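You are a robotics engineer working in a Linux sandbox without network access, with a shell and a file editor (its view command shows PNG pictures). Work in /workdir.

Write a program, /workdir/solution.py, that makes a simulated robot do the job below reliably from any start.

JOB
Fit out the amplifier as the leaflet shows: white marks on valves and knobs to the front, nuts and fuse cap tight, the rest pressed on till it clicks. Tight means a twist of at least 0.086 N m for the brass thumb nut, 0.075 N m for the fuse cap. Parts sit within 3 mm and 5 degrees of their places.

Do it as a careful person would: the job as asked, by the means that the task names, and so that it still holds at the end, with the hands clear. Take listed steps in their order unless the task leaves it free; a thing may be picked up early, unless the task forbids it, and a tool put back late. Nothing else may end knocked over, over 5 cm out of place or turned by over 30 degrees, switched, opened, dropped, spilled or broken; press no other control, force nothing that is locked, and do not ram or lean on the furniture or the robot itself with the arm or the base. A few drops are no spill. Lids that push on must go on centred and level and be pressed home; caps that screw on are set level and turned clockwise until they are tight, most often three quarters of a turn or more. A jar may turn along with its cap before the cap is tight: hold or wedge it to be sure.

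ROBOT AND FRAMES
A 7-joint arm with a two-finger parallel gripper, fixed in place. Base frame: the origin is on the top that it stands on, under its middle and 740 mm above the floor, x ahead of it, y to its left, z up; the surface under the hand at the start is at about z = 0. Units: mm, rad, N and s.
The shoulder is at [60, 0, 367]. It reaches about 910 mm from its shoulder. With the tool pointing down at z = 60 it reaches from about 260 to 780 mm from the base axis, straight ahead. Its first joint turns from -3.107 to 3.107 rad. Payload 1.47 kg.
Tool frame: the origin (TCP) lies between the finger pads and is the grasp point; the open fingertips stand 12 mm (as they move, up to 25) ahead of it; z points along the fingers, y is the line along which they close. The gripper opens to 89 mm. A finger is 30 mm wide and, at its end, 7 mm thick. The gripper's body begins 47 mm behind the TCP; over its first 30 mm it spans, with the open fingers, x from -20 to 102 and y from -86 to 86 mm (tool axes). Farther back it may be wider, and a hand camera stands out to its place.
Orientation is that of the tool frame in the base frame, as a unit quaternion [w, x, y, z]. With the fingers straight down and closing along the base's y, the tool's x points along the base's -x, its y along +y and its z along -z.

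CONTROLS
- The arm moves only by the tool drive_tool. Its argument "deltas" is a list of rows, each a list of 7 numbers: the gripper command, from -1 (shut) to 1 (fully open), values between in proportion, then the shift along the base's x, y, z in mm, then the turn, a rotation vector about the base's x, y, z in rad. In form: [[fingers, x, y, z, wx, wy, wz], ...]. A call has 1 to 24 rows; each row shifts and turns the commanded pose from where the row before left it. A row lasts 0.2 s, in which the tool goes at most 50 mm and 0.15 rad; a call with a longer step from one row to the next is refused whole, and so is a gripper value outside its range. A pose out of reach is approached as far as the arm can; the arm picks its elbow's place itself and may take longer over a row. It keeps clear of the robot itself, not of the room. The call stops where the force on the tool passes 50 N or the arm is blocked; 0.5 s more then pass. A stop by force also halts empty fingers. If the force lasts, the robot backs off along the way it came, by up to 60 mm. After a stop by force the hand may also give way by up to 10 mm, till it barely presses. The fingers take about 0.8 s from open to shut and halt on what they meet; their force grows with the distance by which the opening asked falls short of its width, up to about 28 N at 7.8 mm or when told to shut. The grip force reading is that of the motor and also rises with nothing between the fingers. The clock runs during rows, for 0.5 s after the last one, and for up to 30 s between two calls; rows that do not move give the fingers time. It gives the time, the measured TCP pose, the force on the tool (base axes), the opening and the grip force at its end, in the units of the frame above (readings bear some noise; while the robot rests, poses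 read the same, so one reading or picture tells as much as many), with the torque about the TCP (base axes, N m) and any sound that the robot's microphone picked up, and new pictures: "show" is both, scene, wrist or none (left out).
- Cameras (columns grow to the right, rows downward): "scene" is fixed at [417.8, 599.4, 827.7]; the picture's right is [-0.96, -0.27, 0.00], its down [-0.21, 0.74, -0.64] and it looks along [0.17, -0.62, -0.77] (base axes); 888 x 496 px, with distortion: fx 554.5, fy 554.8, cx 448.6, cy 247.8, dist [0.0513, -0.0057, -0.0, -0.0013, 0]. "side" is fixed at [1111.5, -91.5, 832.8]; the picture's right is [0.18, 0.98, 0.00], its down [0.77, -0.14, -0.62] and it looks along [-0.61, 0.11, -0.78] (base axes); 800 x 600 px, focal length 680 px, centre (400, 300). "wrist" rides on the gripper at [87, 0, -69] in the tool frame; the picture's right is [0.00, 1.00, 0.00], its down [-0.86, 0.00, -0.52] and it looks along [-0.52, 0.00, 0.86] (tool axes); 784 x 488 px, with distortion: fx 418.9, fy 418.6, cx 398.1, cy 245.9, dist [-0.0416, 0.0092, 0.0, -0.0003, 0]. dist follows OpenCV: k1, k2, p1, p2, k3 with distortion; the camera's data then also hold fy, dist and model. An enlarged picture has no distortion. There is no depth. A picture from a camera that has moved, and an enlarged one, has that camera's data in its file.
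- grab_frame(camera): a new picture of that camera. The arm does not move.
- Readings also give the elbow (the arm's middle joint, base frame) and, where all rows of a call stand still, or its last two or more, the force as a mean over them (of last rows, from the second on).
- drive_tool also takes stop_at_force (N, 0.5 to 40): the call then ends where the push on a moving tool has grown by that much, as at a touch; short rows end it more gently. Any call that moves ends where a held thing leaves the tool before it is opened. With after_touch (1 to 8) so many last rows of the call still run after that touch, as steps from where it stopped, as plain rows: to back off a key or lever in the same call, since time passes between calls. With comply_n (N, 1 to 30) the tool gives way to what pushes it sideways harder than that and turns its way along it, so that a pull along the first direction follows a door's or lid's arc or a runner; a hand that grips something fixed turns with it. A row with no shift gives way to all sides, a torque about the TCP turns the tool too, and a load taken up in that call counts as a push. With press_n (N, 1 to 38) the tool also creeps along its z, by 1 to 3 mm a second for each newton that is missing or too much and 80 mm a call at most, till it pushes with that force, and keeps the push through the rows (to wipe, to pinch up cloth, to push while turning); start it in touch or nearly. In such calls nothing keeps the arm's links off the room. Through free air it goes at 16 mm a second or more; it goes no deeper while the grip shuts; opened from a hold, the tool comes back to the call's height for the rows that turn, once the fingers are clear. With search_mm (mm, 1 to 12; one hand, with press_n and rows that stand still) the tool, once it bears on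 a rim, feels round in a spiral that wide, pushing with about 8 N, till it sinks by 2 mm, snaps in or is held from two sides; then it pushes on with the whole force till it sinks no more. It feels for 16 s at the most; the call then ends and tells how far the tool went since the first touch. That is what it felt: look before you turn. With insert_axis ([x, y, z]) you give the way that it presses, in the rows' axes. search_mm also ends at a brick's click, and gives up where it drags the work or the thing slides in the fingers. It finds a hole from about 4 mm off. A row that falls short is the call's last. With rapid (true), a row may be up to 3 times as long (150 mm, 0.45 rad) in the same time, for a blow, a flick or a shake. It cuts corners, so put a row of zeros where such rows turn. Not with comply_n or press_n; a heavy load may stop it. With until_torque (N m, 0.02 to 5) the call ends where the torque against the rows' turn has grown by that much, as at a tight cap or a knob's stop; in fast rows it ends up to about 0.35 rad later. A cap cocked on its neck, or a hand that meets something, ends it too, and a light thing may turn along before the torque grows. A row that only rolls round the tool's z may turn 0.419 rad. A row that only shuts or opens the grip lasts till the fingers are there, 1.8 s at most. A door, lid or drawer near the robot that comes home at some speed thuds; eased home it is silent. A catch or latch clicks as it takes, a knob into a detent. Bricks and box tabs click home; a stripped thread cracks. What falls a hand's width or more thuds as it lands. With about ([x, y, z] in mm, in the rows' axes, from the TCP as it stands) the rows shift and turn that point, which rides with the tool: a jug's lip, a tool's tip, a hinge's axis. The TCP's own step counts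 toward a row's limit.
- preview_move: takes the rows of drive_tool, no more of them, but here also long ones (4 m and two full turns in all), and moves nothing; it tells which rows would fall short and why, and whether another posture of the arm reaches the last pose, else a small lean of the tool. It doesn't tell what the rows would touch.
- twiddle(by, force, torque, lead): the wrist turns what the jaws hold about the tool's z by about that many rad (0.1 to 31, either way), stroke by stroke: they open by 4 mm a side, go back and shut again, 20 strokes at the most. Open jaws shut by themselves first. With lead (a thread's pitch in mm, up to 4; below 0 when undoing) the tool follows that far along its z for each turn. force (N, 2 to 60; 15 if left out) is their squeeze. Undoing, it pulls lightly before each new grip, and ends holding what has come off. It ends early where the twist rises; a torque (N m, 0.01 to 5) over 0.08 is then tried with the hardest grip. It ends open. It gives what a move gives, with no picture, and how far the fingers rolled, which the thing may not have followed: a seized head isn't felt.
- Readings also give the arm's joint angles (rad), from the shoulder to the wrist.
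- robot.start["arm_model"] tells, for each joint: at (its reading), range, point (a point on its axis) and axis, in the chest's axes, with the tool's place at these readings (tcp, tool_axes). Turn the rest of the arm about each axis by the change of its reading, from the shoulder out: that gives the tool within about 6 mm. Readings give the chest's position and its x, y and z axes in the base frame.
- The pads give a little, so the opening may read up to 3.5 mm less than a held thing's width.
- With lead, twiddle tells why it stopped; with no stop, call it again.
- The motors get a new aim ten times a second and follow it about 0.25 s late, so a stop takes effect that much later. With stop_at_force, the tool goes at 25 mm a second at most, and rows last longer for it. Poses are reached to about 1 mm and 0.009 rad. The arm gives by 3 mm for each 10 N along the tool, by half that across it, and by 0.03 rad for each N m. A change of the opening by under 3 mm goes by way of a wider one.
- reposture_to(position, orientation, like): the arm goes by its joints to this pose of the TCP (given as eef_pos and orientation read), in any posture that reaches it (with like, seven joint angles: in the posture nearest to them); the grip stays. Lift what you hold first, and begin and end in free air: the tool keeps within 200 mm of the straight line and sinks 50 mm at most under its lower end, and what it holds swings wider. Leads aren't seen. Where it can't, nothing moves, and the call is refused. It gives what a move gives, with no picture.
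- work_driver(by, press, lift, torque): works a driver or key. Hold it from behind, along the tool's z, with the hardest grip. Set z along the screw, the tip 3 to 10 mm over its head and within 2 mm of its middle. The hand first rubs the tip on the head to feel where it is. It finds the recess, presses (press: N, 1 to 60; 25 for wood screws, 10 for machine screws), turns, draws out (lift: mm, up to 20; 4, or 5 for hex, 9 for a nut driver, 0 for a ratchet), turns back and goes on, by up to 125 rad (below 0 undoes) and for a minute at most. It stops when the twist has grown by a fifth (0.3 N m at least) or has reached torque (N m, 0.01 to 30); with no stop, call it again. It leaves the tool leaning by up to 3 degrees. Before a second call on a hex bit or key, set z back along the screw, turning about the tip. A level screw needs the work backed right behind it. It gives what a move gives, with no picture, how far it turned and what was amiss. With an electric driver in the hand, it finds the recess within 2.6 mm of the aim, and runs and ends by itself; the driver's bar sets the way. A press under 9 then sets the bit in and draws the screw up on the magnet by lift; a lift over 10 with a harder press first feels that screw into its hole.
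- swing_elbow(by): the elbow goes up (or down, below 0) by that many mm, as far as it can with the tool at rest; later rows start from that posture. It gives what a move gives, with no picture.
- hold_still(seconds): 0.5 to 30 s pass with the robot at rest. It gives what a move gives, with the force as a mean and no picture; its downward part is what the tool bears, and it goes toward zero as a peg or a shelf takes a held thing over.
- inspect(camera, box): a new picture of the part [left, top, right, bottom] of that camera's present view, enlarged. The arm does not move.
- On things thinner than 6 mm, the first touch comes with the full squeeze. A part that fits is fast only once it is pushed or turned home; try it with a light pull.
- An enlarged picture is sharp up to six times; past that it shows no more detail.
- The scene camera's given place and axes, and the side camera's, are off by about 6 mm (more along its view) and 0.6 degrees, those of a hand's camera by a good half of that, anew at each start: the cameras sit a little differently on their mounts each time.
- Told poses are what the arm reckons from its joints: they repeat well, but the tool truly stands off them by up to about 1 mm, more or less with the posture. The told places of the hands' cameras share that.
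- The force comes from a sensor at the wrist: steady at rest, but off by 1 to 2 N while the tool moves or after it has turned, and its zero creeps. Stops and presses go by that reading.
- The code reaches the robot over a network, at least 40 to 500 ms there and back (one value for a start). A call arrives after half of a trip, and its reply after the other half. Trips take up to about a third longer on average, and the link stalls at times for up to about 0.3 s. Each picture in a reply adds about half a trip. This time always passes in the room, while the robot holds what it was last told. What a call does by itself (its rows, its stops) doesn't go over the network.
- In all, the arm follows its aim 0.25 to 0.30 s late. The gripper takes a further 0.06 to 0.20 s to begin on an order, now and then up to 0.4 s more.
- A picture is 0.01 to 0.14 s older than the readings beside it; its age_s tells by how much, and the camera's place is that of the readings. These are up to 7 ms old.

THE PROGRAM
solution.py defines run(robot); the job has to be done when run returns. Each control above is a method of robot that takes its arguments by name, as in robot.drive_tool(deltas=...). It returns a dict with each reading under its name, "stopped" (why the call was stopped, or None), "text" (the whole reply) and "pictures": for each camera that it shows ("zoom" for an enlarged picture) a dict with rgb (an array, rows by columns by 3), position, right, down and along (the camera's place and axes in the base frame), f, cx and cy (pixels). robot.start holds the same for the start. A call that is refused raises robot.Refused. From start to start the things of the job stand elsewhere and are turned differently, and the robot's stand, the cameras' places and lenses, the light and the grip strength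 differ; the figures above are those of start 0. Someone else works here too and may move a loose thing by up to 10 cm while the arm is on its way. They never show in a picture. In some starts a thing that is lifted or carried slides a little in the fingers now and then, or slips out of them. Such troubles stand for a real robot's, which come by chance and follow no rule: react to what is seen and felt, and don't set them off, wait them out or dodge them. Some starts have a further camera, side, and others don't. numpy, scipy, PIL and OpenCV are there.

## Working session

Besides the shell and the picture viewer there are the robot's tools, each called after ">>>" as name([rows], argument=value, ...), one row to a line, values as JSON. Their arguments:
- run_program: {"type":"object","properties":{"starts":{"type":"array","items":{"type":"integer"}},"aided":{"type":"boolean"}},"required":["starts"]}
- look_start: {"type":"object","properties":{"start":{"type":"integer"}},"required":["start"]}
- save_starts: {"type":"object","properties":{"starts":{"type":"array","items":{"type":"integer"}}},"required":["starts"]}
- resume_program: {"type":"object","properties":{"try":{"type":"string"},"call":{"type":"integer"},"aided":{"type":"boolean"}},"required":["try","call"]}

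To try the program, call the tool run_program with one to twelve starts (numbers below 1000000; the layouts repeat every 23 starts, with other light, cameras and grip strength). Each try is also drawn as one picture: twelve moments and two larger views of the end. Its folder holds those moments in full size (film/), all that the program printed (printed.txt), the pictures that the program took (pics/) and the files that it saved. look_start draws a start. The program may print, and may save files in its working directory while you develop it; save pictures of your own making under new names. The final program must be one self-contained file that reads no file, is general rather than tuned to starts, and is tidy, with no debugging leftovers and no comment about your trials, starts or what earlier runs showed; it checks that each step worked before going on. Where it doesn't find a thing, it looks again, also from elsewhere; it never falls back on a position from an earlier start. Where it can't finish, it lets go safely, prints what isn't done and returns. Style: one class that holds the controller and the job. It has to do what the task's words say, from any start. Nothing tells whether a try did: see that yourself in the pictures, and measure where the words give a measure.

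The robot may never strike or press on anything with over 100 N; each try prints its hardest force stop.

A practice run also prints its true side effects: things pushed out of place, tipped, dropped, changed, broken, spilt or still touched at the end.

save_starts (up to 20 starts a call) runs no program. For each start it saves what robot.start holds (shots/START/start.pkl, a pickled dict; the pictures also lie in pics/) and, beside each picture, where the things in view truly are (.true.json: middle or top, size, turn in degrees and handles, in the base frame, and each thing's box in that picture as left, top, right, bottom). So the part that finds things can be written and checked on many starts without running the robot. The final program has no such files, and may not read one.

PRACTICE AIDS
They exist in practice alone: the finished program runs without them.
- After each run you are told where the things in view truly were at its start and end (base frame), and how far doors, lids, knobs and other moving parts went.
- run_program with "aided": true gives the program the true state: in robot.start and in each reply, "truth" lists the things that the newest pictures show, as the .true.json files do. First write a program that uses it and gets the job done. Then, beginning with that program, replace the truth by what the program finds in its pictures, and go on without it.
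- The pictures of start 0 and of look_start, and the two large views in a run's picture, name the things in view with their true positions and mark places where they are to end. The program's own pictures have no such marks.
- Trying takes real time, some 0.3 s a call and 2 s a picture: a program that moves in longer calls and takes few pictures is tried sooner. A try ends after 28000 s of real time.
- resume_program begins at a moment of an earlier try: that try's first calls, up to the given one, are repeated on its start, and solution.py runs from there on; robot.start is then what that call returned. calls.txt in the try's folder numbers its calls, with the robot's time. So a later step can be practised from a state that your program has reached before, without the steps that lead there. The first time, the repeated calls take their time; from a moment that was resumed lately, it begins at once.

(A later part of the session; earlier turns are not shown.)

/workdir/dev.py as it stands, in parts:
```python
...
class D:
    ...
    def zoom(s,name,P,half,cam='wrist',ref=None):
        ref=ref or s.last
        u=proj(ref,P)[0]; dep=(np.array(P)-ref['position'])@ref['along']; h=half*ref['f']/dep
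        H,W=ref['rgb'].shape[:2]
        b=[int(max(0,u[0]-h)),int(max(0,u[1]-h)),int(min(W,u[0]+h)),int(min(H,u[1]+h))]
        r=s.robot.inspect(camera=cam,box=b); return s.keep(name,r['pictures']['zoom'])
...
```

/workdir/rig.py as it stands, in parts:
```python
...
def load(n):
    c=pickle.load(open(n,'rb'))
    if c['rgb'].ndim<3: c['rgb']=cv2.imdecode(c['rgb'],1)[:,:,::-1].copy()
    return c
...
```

>>> run_program(starts=[1000,1001,1002,1003,1004,1005,1006,1007,1008,1009,1010,1011], aided=false)

```text
start 1000: the program ran to its end; ended at 8216 s after 2296 calls; force stops 0; side effects: none; picture: runs/032_start1000/film.png
truly, at the start (base frame, mm): transformer cover middle [583.0, -215.0, 36.0], turned 138.0 degrees; long fuse middle [711.0, -74.0, 28.0], turned 135.0 degrees; brass thumb nut middle [640.0, -279.0, 19.0], turned 135.0 degrees; blue can capacitor middle [297.0, 64.0, 36.0], turned 135.0 degrees; small valve middle [636.0, -148.0, 53.0], turned 170.0 degrees; large valve middle [687.0, -199.0, 64.0], turned 114.0 degrees; valve guard middle [750.0, -254.0, 50.0], turned 135.0 degrees; brass thumb nut middle [679.0, -318.0, 19.0], turned 135.0 degrees; blue can capacitor middle [244.0, 117.0, 36.0], turned 135.0 degrees; small valve middle [368.0, 120.0, 53.0], turned 85.0 degrees; large valve middle [317.0, 171.0, 64.0], turned 165.0 degrees; valve guard middle [262.0, 233.0, 50.0], turned 135.0 degrees; fuse cap middle [757.0, -120.0, 24.0], turned 135.0 degrees; red lamp lens middle [803.0, -166.0, 20.0], turned 135.0 degrees; large volume knob middle [435.0, 202.0, 22.0], turned 175.0 degrees; small input knob middle [382.0, 255.0, 21.0], turned 110.0 degrees
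truly, at the end (base frame, mm): transformer cover middle [457.0, -59.0, 86.0], turned 135.0 degrees; long fuse middle [711.0, -74.0, 28.0], turned 135.0 degrees; brass thumb nut middle [472.0, -75.0, 116.0], turned -139.0 degrees; blue can capacitor middle [521.0, -123.0, 86.0], turned 125.0 degrees; small valve middle [523.0, -37.0, 103.0], turned 135.0 degrees; large valve middle [564.0, -79.0, 114.0], turned 135.0 degrees; valve guard middle [564.0, -79.0, 100.0], turned -115.0 degrees; brass thumb nut middle [441.0, -44.0, 116.0], turned -148.0 degrees; blue can capacitor middle [393.0, 4.0, 86.0], turned -2.0 degrees; small valve middle [479.0, 6.0, 103.0], turned 135.0 degrees; large valve middle [437.0, 48.0, 114.0], turned 136.0 degrees; valve guard middle [138.0, 6.0, 22.0], turned 21.0 degrees; fuse cap middle [757.0, -120.0, 24.0], turned 135.0 degrees; red lamp lens middle [803.0, -166.0, 20.0], turned 135.0 degrees; large volume knob middle [435.0, 202.0, 22.0], turned 175.0 degrees; small input knob middle [382.0, 255.0, 21.0], turned 110.0 degrees
Trouble: the valve guard slipped out of the fingers.
Trouble: no valve guard was found.
Trouble: no valve guard was found.
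Trouble: no valve guard was found.
Trouble: no valve guard was found.
Trouble: no valve guard was found.
Trouble: there is no room to take the valve guard.
Stopped: the valve guard could not be fitted.
Not done: valve guard, fuse, fuse cap, lamp lens, large knob, small knob

start 1001: the program ran to its end; ended at 1077 s after 798 calls; force stops 0; side effects: none; picture: runs/032_start1001/film.png
truly, at the start (base frame, mm): transformer cover middle [583.0, -215.0, 36.0], turned 138.0 degrees; long fuse middle [711.0, -74.0, 28.0], turned 135.0 degrees; brass thumb nut middle [640.0, -279.0, 19.0], turned 135.0 degrees; blue can capacitor middle [297.0, 64.0, 36.0], turned 135.0 degrees; small valve middle [636.0, -148.0, 53.0], turned 170.0 degrees; large valve middle [687.0, -199.0, 64.0], turned 114.0 degrees; valve guard middle [750.0, -254.0, 50.0], turned 135.0 degrees; brass thumb nut middle [679.0, -318.0, 19.0], turned 135.0 degrees; blue can capacitor middle [244.0, 117.0, 36.0], turned 135.0 degrees; small valve middle [368.0, 120.0, 53.0], turned 85.0 degrees; large valve middle [317.0, 171.0, 64.0], turned 165.0 degrees; valve guard middle [262.0, 233.0, 50.0], turned 135.0 degrees; fuse cap middle [757.0, -120.0, 24.0], turned 135.0 degrees; red lamp lens middle [803.0, -166.0, 20.0], turned 135.0 degrees; large volume knob middle [435.0, 202.0, 22.0], turned 175.0 degrees; small input knob middle [382.0, 255.0, 21.0], turned 110.0 degrees
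truly, at the end (base frame, mm): transformer cover middle [457.0, -60.0, 86.0], turned 135.0 degrees; long fuse middle [607.0, -45.0, 78.0], turned 135.0 degrees; brass thumb nut middle [472.0, -75.0, 116.0], turned -137.0 degrees; blue can capacitor middle [520.0, -123.0, 86.0], turned 125.0 degrees; small valve middle [522.0, -37.0, 103.0], turned 134.0 degrees; large valve middle [564.0, -79.0, 114.0], turned 136.0 degrees; valve guard middle [564.0, -79.0, 100.0], turned 145.0 degrees; brass thumb nut middle [441.0, -44.0, 116.0], turned -146.0 degrees; blue can capacitor middle [393.0, 4.0, 86.0], turned 5.0 degrees; small valve middle [479.0, 6.0, 103.0], turned 135.0 degrees; large valve middle [437.0, 48.0, 114.0], turned 135.0 degrees; valve guard middle [437.0, 48.0, 100.0], turned 85.0 degrees; fuse cap middle [607.0, -45.0, 86.0], turned 154.0 degrees; red lamp lens middle [575.0, -14.0, 70.0], turned 32.0 degrees; large volume knob middle [539.0, 23.0, 75.0], turned 135.0 degrees; small input knob middle [489.0, 72.0, 74.0], turned 135.0 degrees

start 1002: the program ran to its end; ended at 1440 s after 892 calls; force stops 0; side effects: none; picture: runs/032_start1002/film.png
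truly, at the start (base frame, mm): transformer cover middle [583.0, -215.0, 36.0], turned 138.0 degrees; long fuse middle [711.0, -74.0, 28.0], turned 135.0 degrees; brass thumb nut middle [640.0, -279.0, 19.0], turned 135.0 degrees; blue can capacitor middle [297.0, 64.0, 36.0], turned 135.0 degrees; small valve middle [636.0, -148.0, 53.0], turned 170.0 degrees; large valve middle [687.0, -199.0, 64.0], turned 114.0 degrees; valve guard middle [750.0, -254.0, 50.0], turned 135.0 degrees; brass thumb nut middle [679.0, -318.0, 19.0], turned 135.0 degrees; blue can capacitor middle [244.0, 117.0, 36.0], turned 135.0 degrees; small valve middle [368.0, 120.0, 53.0], turned 85.0 degrees; large valve middle [317.0, 171.0, 64.0], turned 165.0 degrees; valve guard middle [262.0, 233.0, 50.0], turned 135.0 degrees; fuse cap middle [757.0, -120.0, 24.0], turned 135.0 degrees; red lamp lens middle [803.0, -166.0, 20.0], turned 135.0 degrees; large volume knob middle [435.0, 202.0, 22.0], turned 175.0 degrees; small input knob middle [382.0, 255.0, 21.0], turned 110.0 degrees
truly, at the end (base frame, mm): transformer cover middle [457.0, -60.0, 86.0], turned 135.0 degrees; long fuse middle [607.0, -45.0, 78.0], turned 125.0 degrees; brass thumb nut middle [472.0, -75.0, 116.0], turned -142.0 degrees; blue can capacitor middle [520.0, -123.0, 86.0], turned 125.0 degrees; small valve middle [522.0, -37.0, 103.0], turned 135.0 degrees; large valve middle [564.0, -79.0, 114.0], turned 135.0 degrees; valve guard middle [564.0, -79.0, 100.0], turned 146.0 degrees; brass thumb nut middle [441.0, -44.0, 116.0], turned -150.0 degrees; blue can capacitor middle [393.0, 4.0, 86.0], turned 169.0 degrees; small valve middle [479.0, 6.0, 103.0], turned 135.0 degrees; large valve middle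 [437.0, 48.0, 114.0], turned 135.0 degrees; valve guard middle [437.0, 48.0, 100.0], turned 85.0 degrees; fuse cap middle [607.0, -45.0, 86.0], turned 155.0 degrees; red lamp lens middle [575.0, -14.0, 70.0], turned 45.0 degrees; large volume knob middle [539.0, 23.0, 75.0], turned 135.0 degrees; small input knob middle [489.0, 72.0, 74.0], turned 135.0 degrees
Trouble: the capacitor slipped out of the fingers.
Trouble: the valve guard slid in the fingers.

start 1003: the program ran to its end; ended at 1095 s after 836 calls; force stops 0; side effects: none; picture: runs/032_start1003/film.png
truly, at the start (base frame, mm): transformer cover middle [583.0, -215.0, 36.0], turned 138.0 degrees; long fuse middle [711.0, -74.0, 28.0], turned 135.0 degrees; brass thumb nut middle [640.0, -279.0, 19.0], turned 135.0 degrees; blue can capacitor middle [297.0, 64.0, 36.0], turned 135.0 degrees; small valve middle [636.0, -148.0, 53.0], turned 170.0 degrees; large valve middle [687.0, -199.0, 64.0], turned 114.0 degrees; valve guard middle [750.0, -254.0, 50.0], turned 135.0 degrees; brass thumb nut middle [679.0, -318.0, 19.0], turned 135.0 degrees; blue can capacitor middle [244.0, 117.0, 36.0], turned 135.0 degrees; small valve middle [368.0, 120.0, 53.0], turned 85.0 degrees; large valve middle [317.0, 171.0, 64.0], turned 165.0 degrees; valve guard middle [262.0, 233.0, 50.0], turned 135.0 degrees; fuse cap middle [757.0, -120.0, 24.0], turned 135.0 degrees; red lamp lens middle [803.0, -166.0, 20.0], turned 135.0 degrees; large volume knob middle [435.0, 202.0, 22.0], turned 175.0 degrees; small input knob middle [382.0, 255.0, 21.0], turned 110.0 degrees
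truly, at the end (base frame, mm): transformer cover middle [457.0, -59.0, 86.0], turned 135.0 degrees; long fuse middle [606.0, -46.0, 78.0], turned 123.0 degrees; brass thumb nut middle [472.0, -75.0, 116.0], turned -139.0 degrees; blue can capacitor middle [520.0, -123.0, 86.0], turned 115.0 degrees; small valve middle [522.0, -38.0, 103.0], turned 135.0 degrees; large valve middle [564.0, -79.0, 114.0], turned 135.0 degrees; valve guard middle [564.0, -79.0, 100.0], turned 145.0 degrees; brass thumb nut middle [441.0, -44.0, 116.0], turned -151.0 degrees; blue can capacitor middle [393.0, 4.0, 86.0], turned 5.0 degrees; small valve middle [478.0, 6.0, 103.0], turned 135.0 degrees; large valve middle [437.0, 48.0, 114.0], turned 135.0 degrees; valve guard middle [437.0, 48.0, 100.0], turned -175.0 degrees; fuse cap middle [606.0, -46.0, 86.0], turned 155.0 degrees; red lamp lens middle [575.0, -14.0, 70.0], turned 33.0 degrees; large volume knob middle [539.0, 23.0, 75.0], turned 135.0 degrees; small input knob middle [489.0, 72.0, 74.0], turned 135.0 degrees

start 1004: the program ran to its end; ended at 894 s after 665 calls; force stops 0; side effects: none; picture: runs/032_start1004/film.png
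truly, at the start (base frame, mm): transformer cover middle [583.0, -215.0, 36.0], turned 138.0 degrees; long fuse middle [711.0, -74.0, 28.0], turned 135.0 degrees; brass thumb nut middle [640.0, -279.0, 19.0], turned 135.0 degrees; blue can capacitor middle [297.0, 64.0, 36.0], turned 135.0 degrees; small valve middle [636.0, -148.0, 53.0], turned 170.0 degrees; large valve middle [687.0, -199.0, 64.0], turned 114.0 degrees; valve guard middle [750.0, -254.0, 50.0], turned 135.0 degrees; brass thumb nut middle [679.0, -318.0, 19.0], turned 135.0 degrees; blue can capacitor middle [244.0, 117.0, 36.0], turned 135.0 degrees; small valve middle [368.0, 120.0, 53.0], turned 85.0 degrees; large valve middle [317.0, 171.0, 64.0], turned 165.0 degrees; valve guard middle [262.0, 233.0, 50.0], turned 135.0 degrees; fuse cap middle [757.0, -120.0, 24.0], turned 135.0 degrees; red lamp lens middle [803.0, -166.0, 20.0], turned 135.0 degrees; large volume knob middle [435.0, 202.0, 22.0], turned 175.0 degrees; small input knob middle [382.0, 255.0, 21.0], turned 110.0 degrees
truly, at the end (base frame, mm): transformer cover middle [458.0, -59.0, 86.0], turned 135.0 degrees; long fuse middle [607.0, -45.0, 78.0], turned 135.0 degrees; brass thumb nut middle [472.0, -75.0, 116.0], turned -144.0 degrees; blue can capacitor middle [520.0, -123.0, 86.0], turned 125.0 degrees; small valve middle [523.0, -37.0, 103.0], turned 135.0 degrees; large valve middle [564.0, -79.0, 114.0], turned 134.0 degrees; valve guard middle [564.0, -79.0, 100.0], turned -114.0 degrees; brass thumb nut middle [441.0, -44.0, 116.0], turned -146.0 degrees; blue can capacitor middle [393.0, 5.0, 86.0], turned -5.0 degrees; small valve middle [479.0, 6.0, 103.0], turned 135.0 degrees; large valve middle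 [437.0, 48.0, 114.0], turned 135.0 degrees; valve guard middle [437.0, 48.0, 100.0], turned 85.0 degrees; fuse cap middle [607.0, -45.0, 89.0], turned -19.0 degrees; red lamp lens middle [803.0, -166.0, 20.0], turned 135.0 degrees; large volume knob middle [435.0, 202.0, 22.0], turned 175.0 degrees; small input knob middle [382.0, 255.0, 21.0], turned 110.0 degrees
Trouble: the fuse cap is no longer where it was.
Trouble: row 1 steps farther than a row can; nothing moved.
Trouble: there is no room to turn the fuse cap.
Trouble: there is no room to turn the fuse cap.
Trouble: there is no room to turn the fuse cap.
Trouble: there is no room to turn the fuse cap.
Trouble: there is no room to turn the fuse cap.
Stopped: the fuse cap could not be fitted.
Not done: fuse cap, lamp lens, large knob, small knob

start 1005: the program ran to its end; ended at 1410 s after 848 calls; force stops 0; side effects: none; picture: runs/032_start1005/film.png
truly, at the start (base frame, mm): transformer cover middle [583.0, -216.0, 36.0], turned 138.0 degrees; long fuse middle [711.0, -74.0, 28.0], turned 135.0 degrees; brass thumb nut middle [640.0, -279.0, 19.0], turned 135.0 degrees; blue can capacitor middle [297.0, 64.0, 36.0], turned 135.0 degrees; small valve middle [636.0, -148.0, 53.0], turned 170.0 degrees; large valve middle [687.0, -199.0, 64.0], turned 114.0 degrees; valve guard middle [750.0, -255.0, 50.0], turned 135.0 degrees; brass thumb nut middle [679.0, -318.0, 19.0], turned 135.0 degrees; blue can capacitor middle [244.0, 117.0, 36.0], turned 135.0 degrees; small valve middle [368.0, 120.0, 53.0], turned 85.0 degrees; large valve middle [317.0, 171.0, 64.0], turned 165.0 degrees; valve guard middle [262.0, 233.0, 50.0], turned 135.0 degrees; fuse cap middle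 [757.0, -120.0, 24.0], turned 135.0 degrees; red lamp lens middle [803.0, -166.0, 20.0], turned 135.0 degrees; large volume knob middle [435.0, 202.0, 22.0], turned 175.0 degrees; small input knob middle [382.0, 255.0, 21.0], turned 110.0 degrees
truly, at the end (base frame, mm): transformer cover middle [456.0, -59.0, 86.0], turned 135.0 degrees; long fuse middle [607.0, -46.0, 78.0], turned 135.0 degrees; brass thumb nut middle [472.0, -75.0, 116.0], turned -143.0 degrees; blue can capacitor middle [520.0, -123.0, 86.0], turned 125.0 degrees; small valve middle [522.0, -38.0, 103.0], turned 135.0 degrees; large valve middle [564.0, -79.0, 114.0], turned 133.0 degrees; valve guard middle [564.0, -79.0, 100.0], turned -115.0 degrees; brass thumb nut middle [441.0, -44.0, 116.0], turned -132.0 degrees; blue can capacitor middle [393.0, 4.0, 86.0], turned -5.0 degrees; small valve middle [479.0, 6.0, 103.0], turned 135.0 degrees; large valve middle [437.0, 48.0, 114.0], turned 136.0 degrees; valve guard middle [437.0, 48.0, 100.0], turned 95.0 degrees; fuse cap middle [607.0, -45.0, 86.0], turned 155.0 degrees; red lamp lens middle [575.0, -14.0, 70.0], turned 33.0 degrees; large volume knob middle [539.0, 23.0, 75.0], turned 135.0 degrees; small input knob middle [489.0, 72.0, 74.0], turned 135.0 degrees
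Trouble: the large valve does not go into its seat.

start 1006: the program ran to its end; ended at 960 s after 779 calls; force stops 0; side effects: none; picture: runs/032_start1006/film.png
truly, at the start (base frame, mm): transformer cover middle [583.0, -216.0, 36.0], turned 138.0 degrees; long fuse middle [711.0, -74.0, 28.0], turned 135.0 degrees; brass thumb nut middle [640.0, -279.0, 19.0], turned 135.0 degrees; blue can capacitor middle [297.0, 64.0, 36.0], turned 135.0 degrees; small valve middle [636.0, -148.0, 53.0], turned 170.0 degrees; large valve middle [687.0, -199.0, 64.0], turned 114.0 degrees; valve guard middle [750.0, -255.0, 50.0], turned 135.0 degrees; brass thumb nut middle [679.0, -318.0, 19.0], turned 135.0 degrees; blue can capacitor middle [244.0, 117.0, 36.0], turned 135.0 degrees; small valve middle [368.0, 120.0, 53.0], turned 85.0 degrees; large valve middle [317.0, 171.0, 64.0], turned 165.0 degrees; valve guard middle [262.0, 233.0, 50.0], turned 135.0 degrees; fuse cap middle [757.0, -120.0, 24.0], turned 135.0 degrees; red lamp lens middle [803.0, -166.0, 20.0], turned 135.0 degrees; large volume knob middle [435.0, 202.0, 22.0], turned 175.0 degrees; small input knob middle [382.0, 255.0, 21.0], turned 110.0 degrees
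truly, at the end (base frame, mm): transformer cover middle [457.0, -60.0, 86.0], turned 135.0 degrees; long fuse middle [607.0, -45.0, 78.0], turned 135.0 degrees; brass thumb nut middle [472.0, -75.0, 116.0], turned -139.0 degrees; blue can capacitor middle [521.0, -123.0, 86.0], turned 125.0 degrees; small valve middle [522.0, -38.0, 103.0], turned 135.0 degrees; large valve middle [564.0, -79.0, 114.0], turned 135.0 degrees; valve guard middle [564.0, -79.0, 100.0], turned 145.0 degrees; brass thumb nut middle [441.0, -44.0, 116.0], turned -150.0 degrees; blue can capacitor middle [393.0, 4.0, 86.0], turned 5.0 degrees; small valve middle [479.0, 6.0, 103.0], turned 135.0 degrees; large valve middle [437.0, 48.0, 114.0], turned 136.0 degrees; valve guard middle [437.0, 48.0, 100.0], turned -175.0 degrees; fuse cap middle [607.0, -45.0, 86.0], turned 155.0 degrees; red lamp lens middle [575.0, -14.0, 70.0], turned 34.0 degrees; large volume knob middle [539.0, 22.0, 75.0], turned 135.0 degrees; small input knob middle [489.0, 72.0, 74.0], turned 136.0 degrees

start 1007: the program ran to its end; ended at 1079 s after 861 calls; force stops 0; side effects: none; picture: runs/032_start1007/film.png
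truly, at the start (base frame, mm): transformer cover middle [583.0, -215.0, 36.0], turned 138.0 degrees; long fuse middle [711.0, -74.0, 28.0], turned 135.0 degrees; brass thumb nut middle [640.0, -279.0, 19.0], turned 135.0 degrees; blue can capacitor middle [297.0, 64.0, 36.0], turned 135.0 degrees; small valve middle [636.0, -148.0, 53.0], turned 170.0 degrees; large valve middle [687.0, -199.0, 64.0], turned 114.0 degrees; valve guard middle [750.0, -254.0, 50.0], turned 135.0 degrees; brass thumb nut middle [679.0, -318.0, 19.0], turned 135.0 degrees; blue can capacitor middle [244.0, 117.0, 36.0], turned 135.0 degrees; small valve middle [368.0, 120.0, 53.0], turned 85.0 degrees; large valve middle [317.0, 171.0, 64.0], turned 165.0 degrees; valve guard middle [262.0, 233.0, 50.0], turned 135.0 degrees; fuse cap middle [757.0, -120.0, 24.0], turned 135.0 degrees; red lamp lens middle [803.0, -166.0, 20.0], turned 135.0 degrees; large volume knob middle [435.0, 202.0, 22.0], turned 175.0 degrees; small input knob middle [382.0, 255.0, 21.0], turned 110.0 degrees
truly, at the end (base frame, mm): transformer cover middle [457.0, -59.0, 86.0], turned 135.0 degrees; brass thumb nut middle [472.0, -75.0, 116.0], turned -135.0 degrees; blue can capacitor middle [520.0, -123.0, 86.0], turned 125.0 degrees; small valve middle [522.0, -37.0, 103.0], turned 135.0 degrees; large valve middle [564.0, -79.0, 114.0], turned 136.0 degrees; valve guard middle [564.0, -79.0, 100.0], turned 145.0 degrees; brass thumb nut middle [441.0, -44.0, 116.0], turned -147.0 degrees; blue can capacitor middle [393.0, 4.0, 86.0], turned 5.0 degrees; small valve middle [479.0, 6.0, 103.0], turned 135.0 degrees; large valve middle [437.0, 48.0, 114.0], turned 136.0 degrees; valve guard middle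 [437.0, 48.0, 100.0], turned 95.0 degrees; fuse cap middle [607.0, -45.0, 86.0], turned 155.0 degrees; red lamp lens middle [575.0, -14.0, 70.0], turned 44.0 degrees; large volume knob middle [539.0, 23.0, 75.0], turned 135.0 degrees; small input knob middle [489.0, 72.0, 74.0], turned 135.0 degrees; amplifier chassis middle [495.0, -21.0, 65.0], turned 135.0 degrees

start 1008: the program ran to its end; ended at 1095 s after 884 calls; force stops 0; side effects: none; picture: runs/032_start1008/film.png
truly, at the start (base frame, mm): transformer cover middle [583.0, -215.0, 36.0], turned 138.0 degrees; long fuse middle [711.0, -74.0, 28.0], turned 135.0 degrees; brass thumb nut middle [640.0, -279.0, 19.0], turned 135.0 degrees; blue can capacitor middle [297.0, 64.0, 36.0], turned 135.0 degrees; small valve middle [636.0, -148.0, 53.0], turned 170.0 degrees; large valve middle [687.0, -199.0, 64.0], turned 114.0 degrees; valve guard middle [750.0, -254.0, 50.0], turned 135.0 degrees; brass thumb nut middle [679.0, -318.0, 19.0], turned 135.0 degrees; blue can capacitor middle [244.0, 117.0, 36.0], turned 135.0 degrees; small valve middle [368.0, 120.0, 53.0], turned 85.0 degrees; large valve middle [317.0, 171.0, 64.0], turned 165.0 degrees; valve guard middle [262.0, 233.0, 50.0], turned 135.0 degrees; fuse cap middle [757.0, -120.0, 24.0], turned 135.0 degrees; red lamp lens middle [803.0, -166.0, 20.0], turned 135.0 degrees; large volume knob middle [435.0, 202.0, 22.0], turned 175.0 degrees; small input knob middle [382.0, 255.0, 21.0], turned 110.0 degrees
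truly, at the end (base frame, mm): transformer cover middle [458.0, -59.0, 86.0], turned 135.0 degrees; long fuse middle [607.0, -45.0, 78.0], turned 125.0 degrees; brass thumb nut middle [472.0, -75.0, 116.0], turned -138.0 degrees; blue can capacitor middle [520.0, -123.0, 86.0], turned 125.0 degrees; small valve middle [523.0, -37.0, 103.0], turned 135.0 degrees; large valve middle [564.0, -79.0, 114.0], turned 134.0 degrees; valve guard middle [564.0, -79.0, 100.0], turned -115.0 degrees; brass thumb nut middle [441.0, -44.0, 116.0], turned -149.0 degrees; blue can capacitor middle [393.0, 4.0, 86.0], turned 5.0 degrees; small valve middle [479.0, 7.0, 103.0], turned 135.0 degrees; large valve middle [437.0, 48.0, 114.0], turned 135.0 degrees; valve guard middle [437.0, 48.0, 100.0], turned 85.0 degrees; fuse cap middle [607.0, -45.0, 86.0], turned 155.0 degrees; red lamp lens middle [576.0, -14.0, 70.0], turned 34.0 degrees; large volume knob middle [539.0, 23.0, 75.0], turned 135.0 degrees; small input knob middle [489.0, 72.0, 74.0], turned 137.0 degrees

start 1009: the program ran to its end; ended at 1255 s after 843 calls; force stops 0; side effects: none; picture: runs/032_start1009/film.png
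truly, at the start (base frame, mm): transformer cover middle [583.0, -215.0, 36.0], turned 138.0 degrees; long fuse middle [711.0, -74.0, 28.0], turned 135.0 degrees; brass thumb nut middle [640.0, -279.0, 19.0], turned 135.0 degrees; blue can capacitor middle [297.0, 64.0, 36.0], turned 135.0 degrees; small valve middle [636.0, -148.0, 53.0], turned 170.0 degrees; large valve middle [687.0, -199.0, 64.0], turned 114.0 degrees; valve guard middle [750.0, -254.0, 50.0], turned 135.0 degrees; brass thumb nut middle [679.0, -318.0, 19.0], turned 135.0 degrees; blue can capacitor middle [244.0, 117.0, 36.0], turned 135.0 degrees; small valve middle [368.0, 120.0, 53.0], turned 85.0 degrees; large valve middle [317.0, 171.0, 64.0], turned 165.0 degrees; valve guard middle [262.0, 233.0, 50.0], turned 135.0 degrees; fuse cap middle [757.0, -120.0, 24.0], turned 135.0 degrees; red lamp lens middle [803.0, -166.0, 20.0], turned 135.0 degrees; large volume knob middle [435.0, 202.0, 22.0], turned 175.0 degrees; small input knob middle [382.0, 255.0, 21.0], turned 110.0 degrees
truly, at the end (base frame, mm): transformer cover middle [457.0, -58.0, 86.0], turned 135.0 degrees; brass thumb nut middle [472.0, -74.0, 116.0], turned -140.0 degrees; blue can capacitor middle [521.0, -122.0, 86.0], turned 132.0 degrees; small valve middle [523.0, -37.0, 103.0], turned 135.0 degrees; large valve middle [564.0, -79.0, 114.0], turned 133.0 degrees; valve guard middle [564.0, -79.0, 100.0], turned 145.0 degrees; brass thumb nut middle [441.0, -43.0, 116.0], turned -145.0 degrees; blue can capacitor middle [393.0, 5.0, 86.0], turned 5.0 degrees; small valve middle [479.0, 7.0, 103.0], turned 136.0 degrees; large valve middle [437.0, 49.0, 114.0], turned 135.0 degrees; valve guard middle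 [437.0, 49.0, 100.0], turned -175.0 degrees; fuse cap middle [607.0, -45.0, 86.0], turned 154.0 degrees; red lamp lens middle [576.0, -14.0, 70.0], turned 33.0 degrees; large volume knob middle [539.0, 23.0, 75.0], turned 135.0 degrees; small input knob middle [489.0, 73.0, 74.0], turned 134.0 degrees; amplifier chassis middle [495.0, -21.0, 65.0], turned 135.0 degrees
Trouble: the capacitor slipped out of the fingers.

start 1010: the program ran to its end; ended at 919 s after 766 calls; force stops 0; side effects: none; picture: runs/032_start1010/film.png
truly, at the start (base frame, mm): transformer cover middle [583.0, -215.0, 36.0], turned 138.0 degrees; long fuse middle [711.0, -74.0, 28.0], turned 135.0 degrees; brass thumb nut middle [640.0, -279.0, 19.0], turned 135.0 degrees; blue can capacitor middle [297.0, 64.0, 36.0], turned 135.0 degrees; small valve middle [636.0, -148.0, 53.0], turned 170.0 degrees; large valve middle [687.0, -199.0, 64.0], turned 114.0 degrees; valve guard middle [750.0, -254.0, 50.0], turned 135.0 degrees; brass thumb nut middle [679.0, -318.0, 19.0], turned 135.0 degrees; blue can capacitor middle [244.0, 117.0, 36.0], turned 135.0 degrees; small valve middle [368.0, 120.0, 53.0], turned 85.0 degrees; large valve middle [317.0, 171.0, 64.0], turned 165.0 degrees; valve guard middle [262.0, 233.0, 50.0], turned 135.0 degrees; fuse cap middle [757.0, -120.0, 24.0], turned 135.0 degrees; red lamp lens middle [803.0, -166.0, 20.0], turned 135.0 degrees; large volume knob middle [435.0, 202.0, 22.0], turned 175.0 degrees; small input knob middle [382.0, 255.0, 21.0], turned 110.0 degrees
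truly, at the end (base frame, mm): transformer cover middle [457.0, -59.0, 86.0], turned 135.0 degrees; long fuse middle [607.0, -45.0, 78.0], turned 125.0 degrees; brass thumb nut middle [472.0, -75.0, 116.0], turned -142.0 degrees; blue can capacitor middle [521.0, -123.0, 86.0], turned 125.0 degrees; small valve middle [523.0, -37.0, 103.0], turned 135.0 degrees; large valve middle [564.0, -79.0, 114.0], turned 134.0 degrees; valve guard middle [564.0, -79.0, 100.0], turned 145.0 degrees; brass thumb nut middle [441.0, -44.0, 116.0], turned -153.0 degrees; blue can capacitor middle [393.0, 4.0, 86.0], turned 5.0 degrees; small valve middle [479.0, 6.0, 103.0], turned 135.0 degrees; large valve middle [437.0, 48.0, 114.0], turned 136.0 degrees; valve guard middle [437.0, 48.0, 100.0], turned 95.0 degrees; fuse cap middle [607.0, -45.0, 86.0], turned 155.0 degrees; red lamp lens middle [576.0, -14.0, 70.0], turned 34.0 degrees; large volume knob middle [539.0, 23.0, 75.0], turned 135.0 degrees; small input knob middle [489.0, 72.0, 74.0], turned 135.0 degrees

start 1011: the program ran to its end; ended at 1054 s after 824 calls; force stops 0; side effects: none; picture: runs/032_start1011/film.png
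truly, at the start (base frame, mm): transformer cover middle [583.0, -215.0, 36.0], turned 138.0 degrees; long fuse middle [711.0, -74.0, 28.0], turned 135.0 degrees; brass thumb nut middle [640.0, -279.0, 19.0], turned 135.0 degrees; blue can capacitor middle [297.0, 64.0, 36.0], turned 135.0 degrees; small valve middle [636.0, -148.0, 53.0], turned 170.0 degrees; large valve middle [687.0, -199.0, 64.0], turned 114.0 degrees; valve guard middle [750.0, -254.0, 50.0], turned 135.0 degrees; brass thumb nut middle [679.0, -318.0, 19.0], turned 135.0 degrees; blue can capacitor middle [244.0, 117.0, 36.0], turned 135.0 degrees; small valve middle [368.0, 120.0, 53.0], turned 85.0 degrees; large valve middle [317.0, 171.0, 64.0], turned 165.0 degrees; valve guard middle [262.0, 233.0, 50.0], turned 135.0 degrees; fuse cap middle [757.0, -120.0, 24.0], turned 135.0 degrees; red lamp lens middle [803.0, -166.0, 20.0], turned 135.0 degrees; large volume knob middle [435.0, 202.0, 22.0], turned 175.0 degrees; small input knob middle [382.0, 255.0, 21.0], turned 110.0 degrees
truly, at the end (base frame, mm): transformer cover middle [457.0, -60.0, 86.0], turned 135.0 degrees; long fuse middle [606.0, -45.0, 78.0], turned 125.0 degrees; brass thumb nut middle [472.0, -75.0, 116.0], turned -134.0 degrees; blue can capacitor middle [520.0, -123.0, 86.0], turned 125.0 degrees; small valve middle [522.0, -38.0, 103.0], turned 135.0 degrees; large valve middle [564.0, -79.0, 114.0], turned 135.0 degrees; valve guard middle [564.0, -79.0, 100.0], turned -115.0 degrees; brass thumb nut middle [441.0, -44.0, 116.0], turned -147.0 degrees; blue can capacitor middle [393.0, 4.0, 86.0], turned 9.0 degrees; small valve middle [478.0, 6.0, 103.0], turned 135.0 degrees; large valve middle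 [437.0, 48.0, 114.0], turned 135.0 degrees; valve guard middle [437.0, 48.0, 100.0], turned 85.0 degrees; fuse cap middle [606.0, -45.0, 86.0], turned 155.0 degrees; red lamp lens middle [575.0, -14.0, 70.0], turned 45.0 degrees; large volume knob middle [539.0, 23.0, 75.0], turned 135.0 degrees; small input knob middle [489.0, 72.0, 74.0], turned 136.0 degrees
```

```bash
cd /workdir; cat runs/032_start1004/calls.txt | sed -n 545,625p | cut -c1-210; ls -la --time-style=full-iso runs/032_start10*/calls.txt | awk '{print $7,$9}'
```

```text
545 725.8 s drive_tool
546 725.9 s inspect
547 727.6 s drive_tool
548 730.6 s drive_tool
549 730.7 s inspect
550 731.6 s drive_tool
551 733.3 s drive_tool
552 733.4 s inspect
553 734.7 s drive_tool
554 736.4 s drive_tool
555 736.5 s inspect
556 737.5 s drive_tool
557 739.3 s drive_tool
558 740.5 s drive_tool
559 740.7 s inspect
560 742.2 s drive_tool
561 742.3 s inspect
562 743.3 s drive_tool
563 744.1 s drive_tool
564 745.0 s drive_tool
565 748.8 s drive_tool
566 750.0 s drive_tool
567 751.3 s drive_tool
568 751.4 s inspect
569 752.8 s drive_tool
570 754.6 s drive_tool
571 754.7 s inspect
572 755.8 s drive_tool
573 756.7 s drive_tool
574 759.9 s drive_tool
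575 760.0 s inspect
576 761.4 s drive_tool
577 761.5 s inspect
578 763.4 s drive_tool
579 763.5 s inspect
580 768.8 s drive_tool
581 768.9 s inspect
582 770.6 s drive_tool
583 772.7 s drive_tool
584 772.8 s inspect
585 773.7 s drive_tool
586 774.6 s drive_tool
587 775.8 s drive_tool
588 777.5 s drive_tool
589 777.6 s inspect
590 782.3 s drive_tool
591 783.5 s drive_tool
592 783.6 s inspect
593 785.2 s drive_tool
594 785.3 s inspect
595 786.5 s drive_tool
596 787.9 s drive_tool
597 789.5 s drive_tool
598 789.6 s inspect
599 791.2 s drive_tool
600 803.7 s drive_tool
601 805.0 s drive_tool
602 806.2 s drive_tool
603 808.6 s drive_tool
604 812.9 s drive_tool
605 813.0 s inspect
606 814.3 s drive_tool
607 814.4 s inspect
608 816.4 s drive_tool
609 816.5 s inspect
610 819.2 s drive_tool
611 819.3 s inspect
612 823.1 s drive_tool
613 823.2 s inspect
614 824.4 s drive_tool
615 825.2 s drive_tool
616 829.8 s drive_tool
617 829.9 s inspect
618 831.2 s drive_tool
619 831.3 s inspect
620 833.2 s drive_tool
621 833.3 s inspect
622 836.0 s drive_tool
623 836.1 s inspect
624 839.9 s drive_tool
625 840.0 s inspect
00:00:00.000000000 runs/032_start1000/calls.txt
00:00:00.000000000 runs/032_start1001/calls.txt
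00:00:00.000000000 runs/032_start1002/calls.txt
00:00:00.000000000 runs/032_start1003/calls.txt
00:00:00.000000000 runs/032_start1004/calls.txt
00:00:00.000000000 runs/032_start1005/calls.txt
00:00:00.000000000 runs/032_start1006/calls.txt
00:00:00.000000000 runs/032_start1007/calls.txt
00:00:00.000000000 runs/032_start1008/calls.txt
00:00:00.000000000 runs/032_start1009/calls.txt
00:00:00.000000000 runs/032_start1010/calls.txt
00:00:00.000000000 runs/032_start1011/calls.txt
```

View /workdir/runs/032_start1000/film.png

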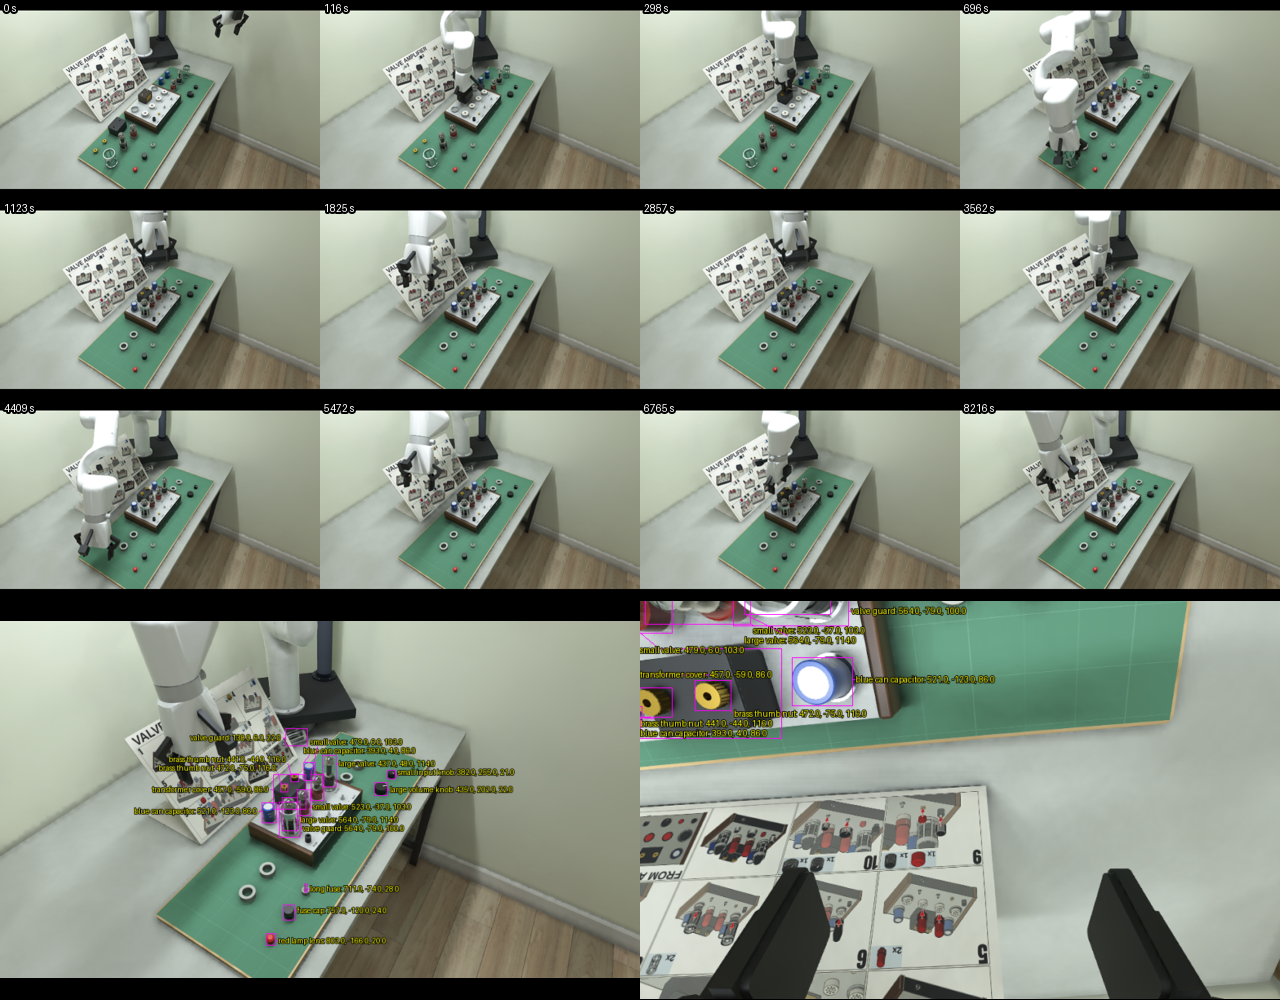

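```bash
cd /workdir && ls runs/032_start1004/pics | tail -52 | head -24 | tr '\n' ' '; python3 - <<'EOF'
import json,glob,numpy as np
for n in sorted(glob.glob('/workdir/runs/032_start1004/pics/*zoom.json')):
    k=int(n.split('/')[-1].split('_')[0])
    j=json.load(open(n))
    last=(k,j)
print(last)
EOF
```

```text
648_zoom.json 648_zoom.png 657_zoom.json 657_zoom.png 659_zoom.json 659_zoom.png 661_zoom.json 661_zoom.png 663_zoom.json 663_zoom.png 665_zoom.json 665_zoom.png 669_zoom.json 669_zoom.png 671_zoom.json 671_zoom.png 673_zoom.json 673_zoom.png 675_zoom.json 675_zoom.png 677_zoom.json 677_zoom.png 681_zoom.json 681_zoom.png (714, {'position': [558.3, 56.3, 308.4], 'right': [0.9032, 0.4292, 0.0033], 'down': [0.386, -0.8155, 0.4313], 'along': [0.1878, -0.3883, -0.9022], 'f': 2199.9, 'cx': 389.7, 'cy': 190.8, 'age_s': 0.029})
```

View /workdir/runs/032_start1004/film.png

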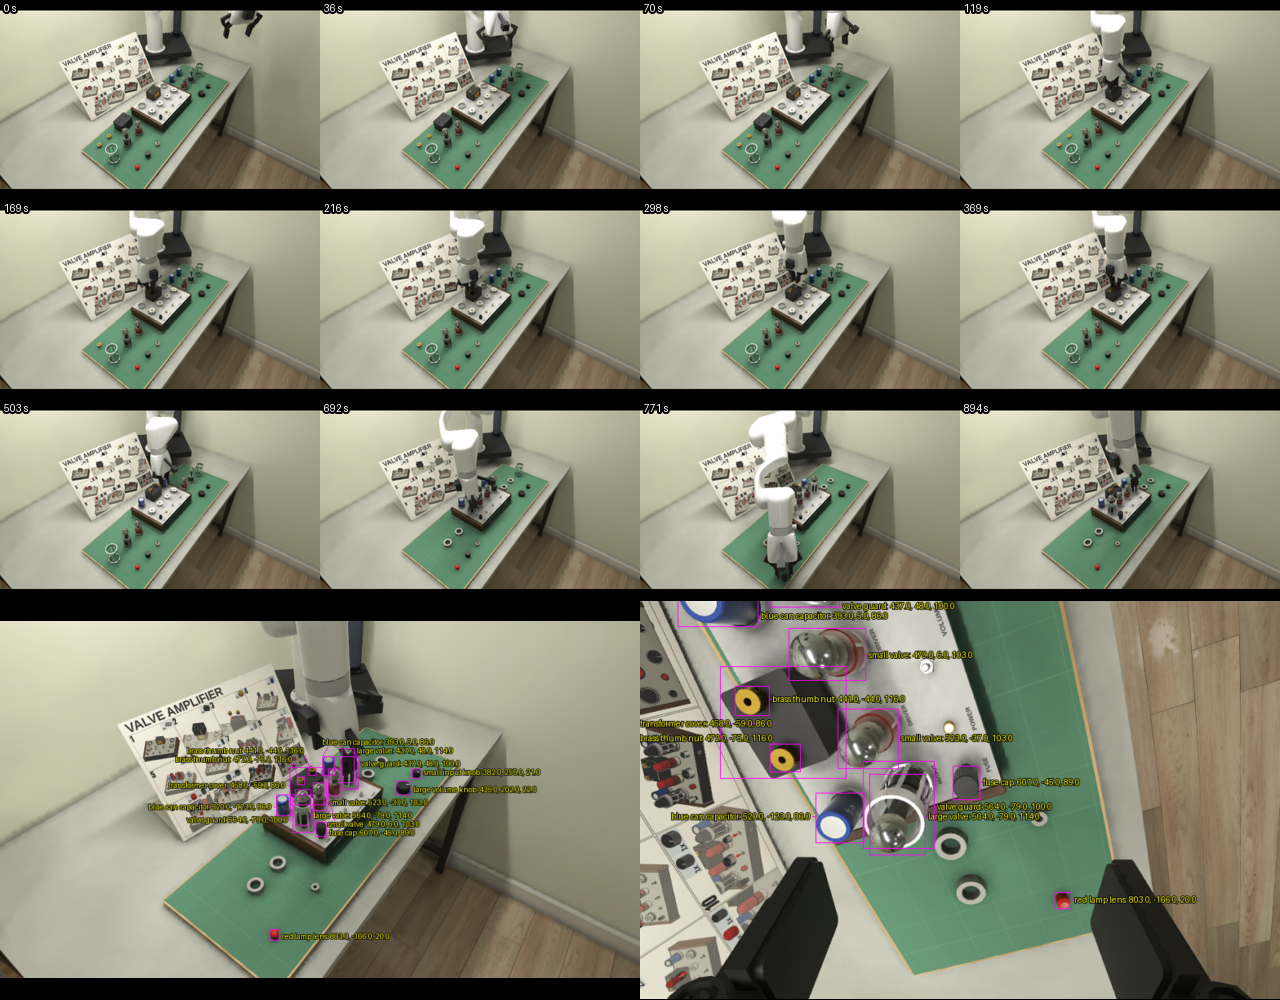

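```bash
cd /workdir && python3 - <<'EOF'
import json,glob,numpy as np
M=np.array([[0,1,0],[-.86,0,-.52],[-.52,0,.86]])
for n in sorted(glob.glob('/workdir/runs/032_start1004/pics/6[0-5]*zoom.json')):
    j=json.load(open(n)); A=np.array([j['right'],j['down'],j['along']]); R=A.T@M
    print(n[-13:-10],(np.array(j['position'])-R@[87,0,-69]).round(),'lean %.0f'%np.degrees(np.arccos(-R[2,2]/np.linalg.norm(R[:,2]))))
EOF
grep -n "def screw_on" -A32 main.py | head -5
```

```text
601 [711. -75.  57.] lean 0
604 [711. -74.  81.] lean 0
608 [607. -45. 147.] lean 0
610 [607. -46. 129.] lean 0
617 [606. -45. 130.] lean 0
620 [ 757. -119.   73.] lean 0
624 [ 602. -165.  287.] lean 31
626 [ 578. -247.  286.] lean 31
628 [628. -82. 287.] lean 31
630 [ 849. -139.   75.] lean 28
634 [ 848. -140.   44.] lean 28
639 [ 848. -140.   68.] lean 28
642 [611. -42. 148.] lean 28
644 [612. -43. 131.] lean 28
648 [610. -43. 111.] lean 23
657 [ 602. -165.  286.] lean 31
659 [ 578. -247.  287.] lean 31
1670:    def screw_on(self, seat):
1671-        """Turns the held part down its thread, stroke by stroke, until it is tight."""
1672-        kind, thread, width = self.held.kind, self.held.kind.thread, self.held.width
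1673-        last, first = self.stroke_range(kind, seat)
1674-        left, lead = self.gap(seat), thread.pitch / (2 * np.pi)
```

```bash
cd /workdir && grep -l "was found" runs/0[23]*/log.txt runs/0[23]*/printed.txt 2>/dev/null | while read f; do echo "$f $(grep -c 'was found' $f) $(grep -c -E 'GIVEN UP|Stopped' $f) $(tail -1 $f | cut -c1-60)"; done; grep -n "stroke_range" main.py
```

```text
runs/029_start26/log.txt 4 4 real 3944 wall 58 fitted 16
runs/029_start4/log.txt 1 3 real 4572 wall 38 fitted 16
runs/029_start7/log.txt 3 1 real 3768 wall 72 fitted 16
runs/031_start112/log.txt 6 1 real 2572 wall 74 fitted 4
runs/032_start1000/printed.txt 5 1 Not done: valve guard, fuse, fuse cap, lamp lens, large knob
1205:        liked = self.stroke_range(kind, seat)[1] if kind.thread else self.front()
1621:    def stroke_range(self, kind, seat):
1673:        last, first = self.stroke_range(kind, seat)
```

```bash
cd /workdir && for s in 26 4 7; do grep -E "was found|GIVEN UP|DROP|survey" runs/029_start$s/log.txt | cut -c1-110 | grep -B2 -A2 "was found"; echo; done; cat src/dropwrap.py
```

```text
[603 t1021] survey 10 min 0.55 missing ['small valve'] 
GIVEN UP small valve
Trouble: no small valve was found.
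[792 t1371] survey 9 min 0.64 missing ['small valve'] 
Trouble: no small valve was found.
[922 t1654] survey 9 min 0.64 missing ['small valve'] 
Trouble: no small valve was found.
[1052 t1942] survey 9 min 0.64 missing ['small valve'] 
Trouble: no small valve was found.
GIVEN UP small valve
GIVEN UP valve guard

[774 t1878] survey 6 min 0.66 missing ['valve guard'] 
GIVEN UP valve guard
Trouble: no valve guard was found.
[908 t2165] survey 6 min 0.54 missing [] gu(-196,156 0.54)
GIVEN UP valve guard

   DROP large knob at [ 74.53 -73.52  37.43]
[1043 t1575] survey 2 min 0.69 missing [] lk(111,-121 0.69)
Trouble: no large knob was found.
[1338 t2137] survey 1 min 0.72 missing ['large knob'] 
Trouble: no large knob was found.
[1562 t2583] survey 1 min 0.71 missing ['large knob'] 
Trouble: no large knob was found.
GIVEN UP large knob

import sys; sys.path.insert(0,'/workdir')
from rig import *
import traceback
def run(robot):
    out=sys.stdout; sys.stdout=open('log.txt','w',buffering=1)
    t0=time.time(); f=Tester(robot); rng=np.random.default_rng(int(abs(robot.start['pictures']['scene']['position'][0])*1000)%100000)
    f.plan={str(k):round(rng.uniform(.1,1.0),2) for k in rng.choice(list(KEYS),N,replace=False)}; print(f.plan)
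    try: f.run()
    except Exception: print(traceback.format_exc()[-1200:])
    print('real %.0f wall %.0f fitted %d'%(time.time()-t0,f.robot.wall,len(f.fitted))); sys.stdout=out; print(open('log.txt').read().splitlines()[-1])
KEYS='cov nut cap sv lv gu fu fc le lk sk'.split(); N=4
```

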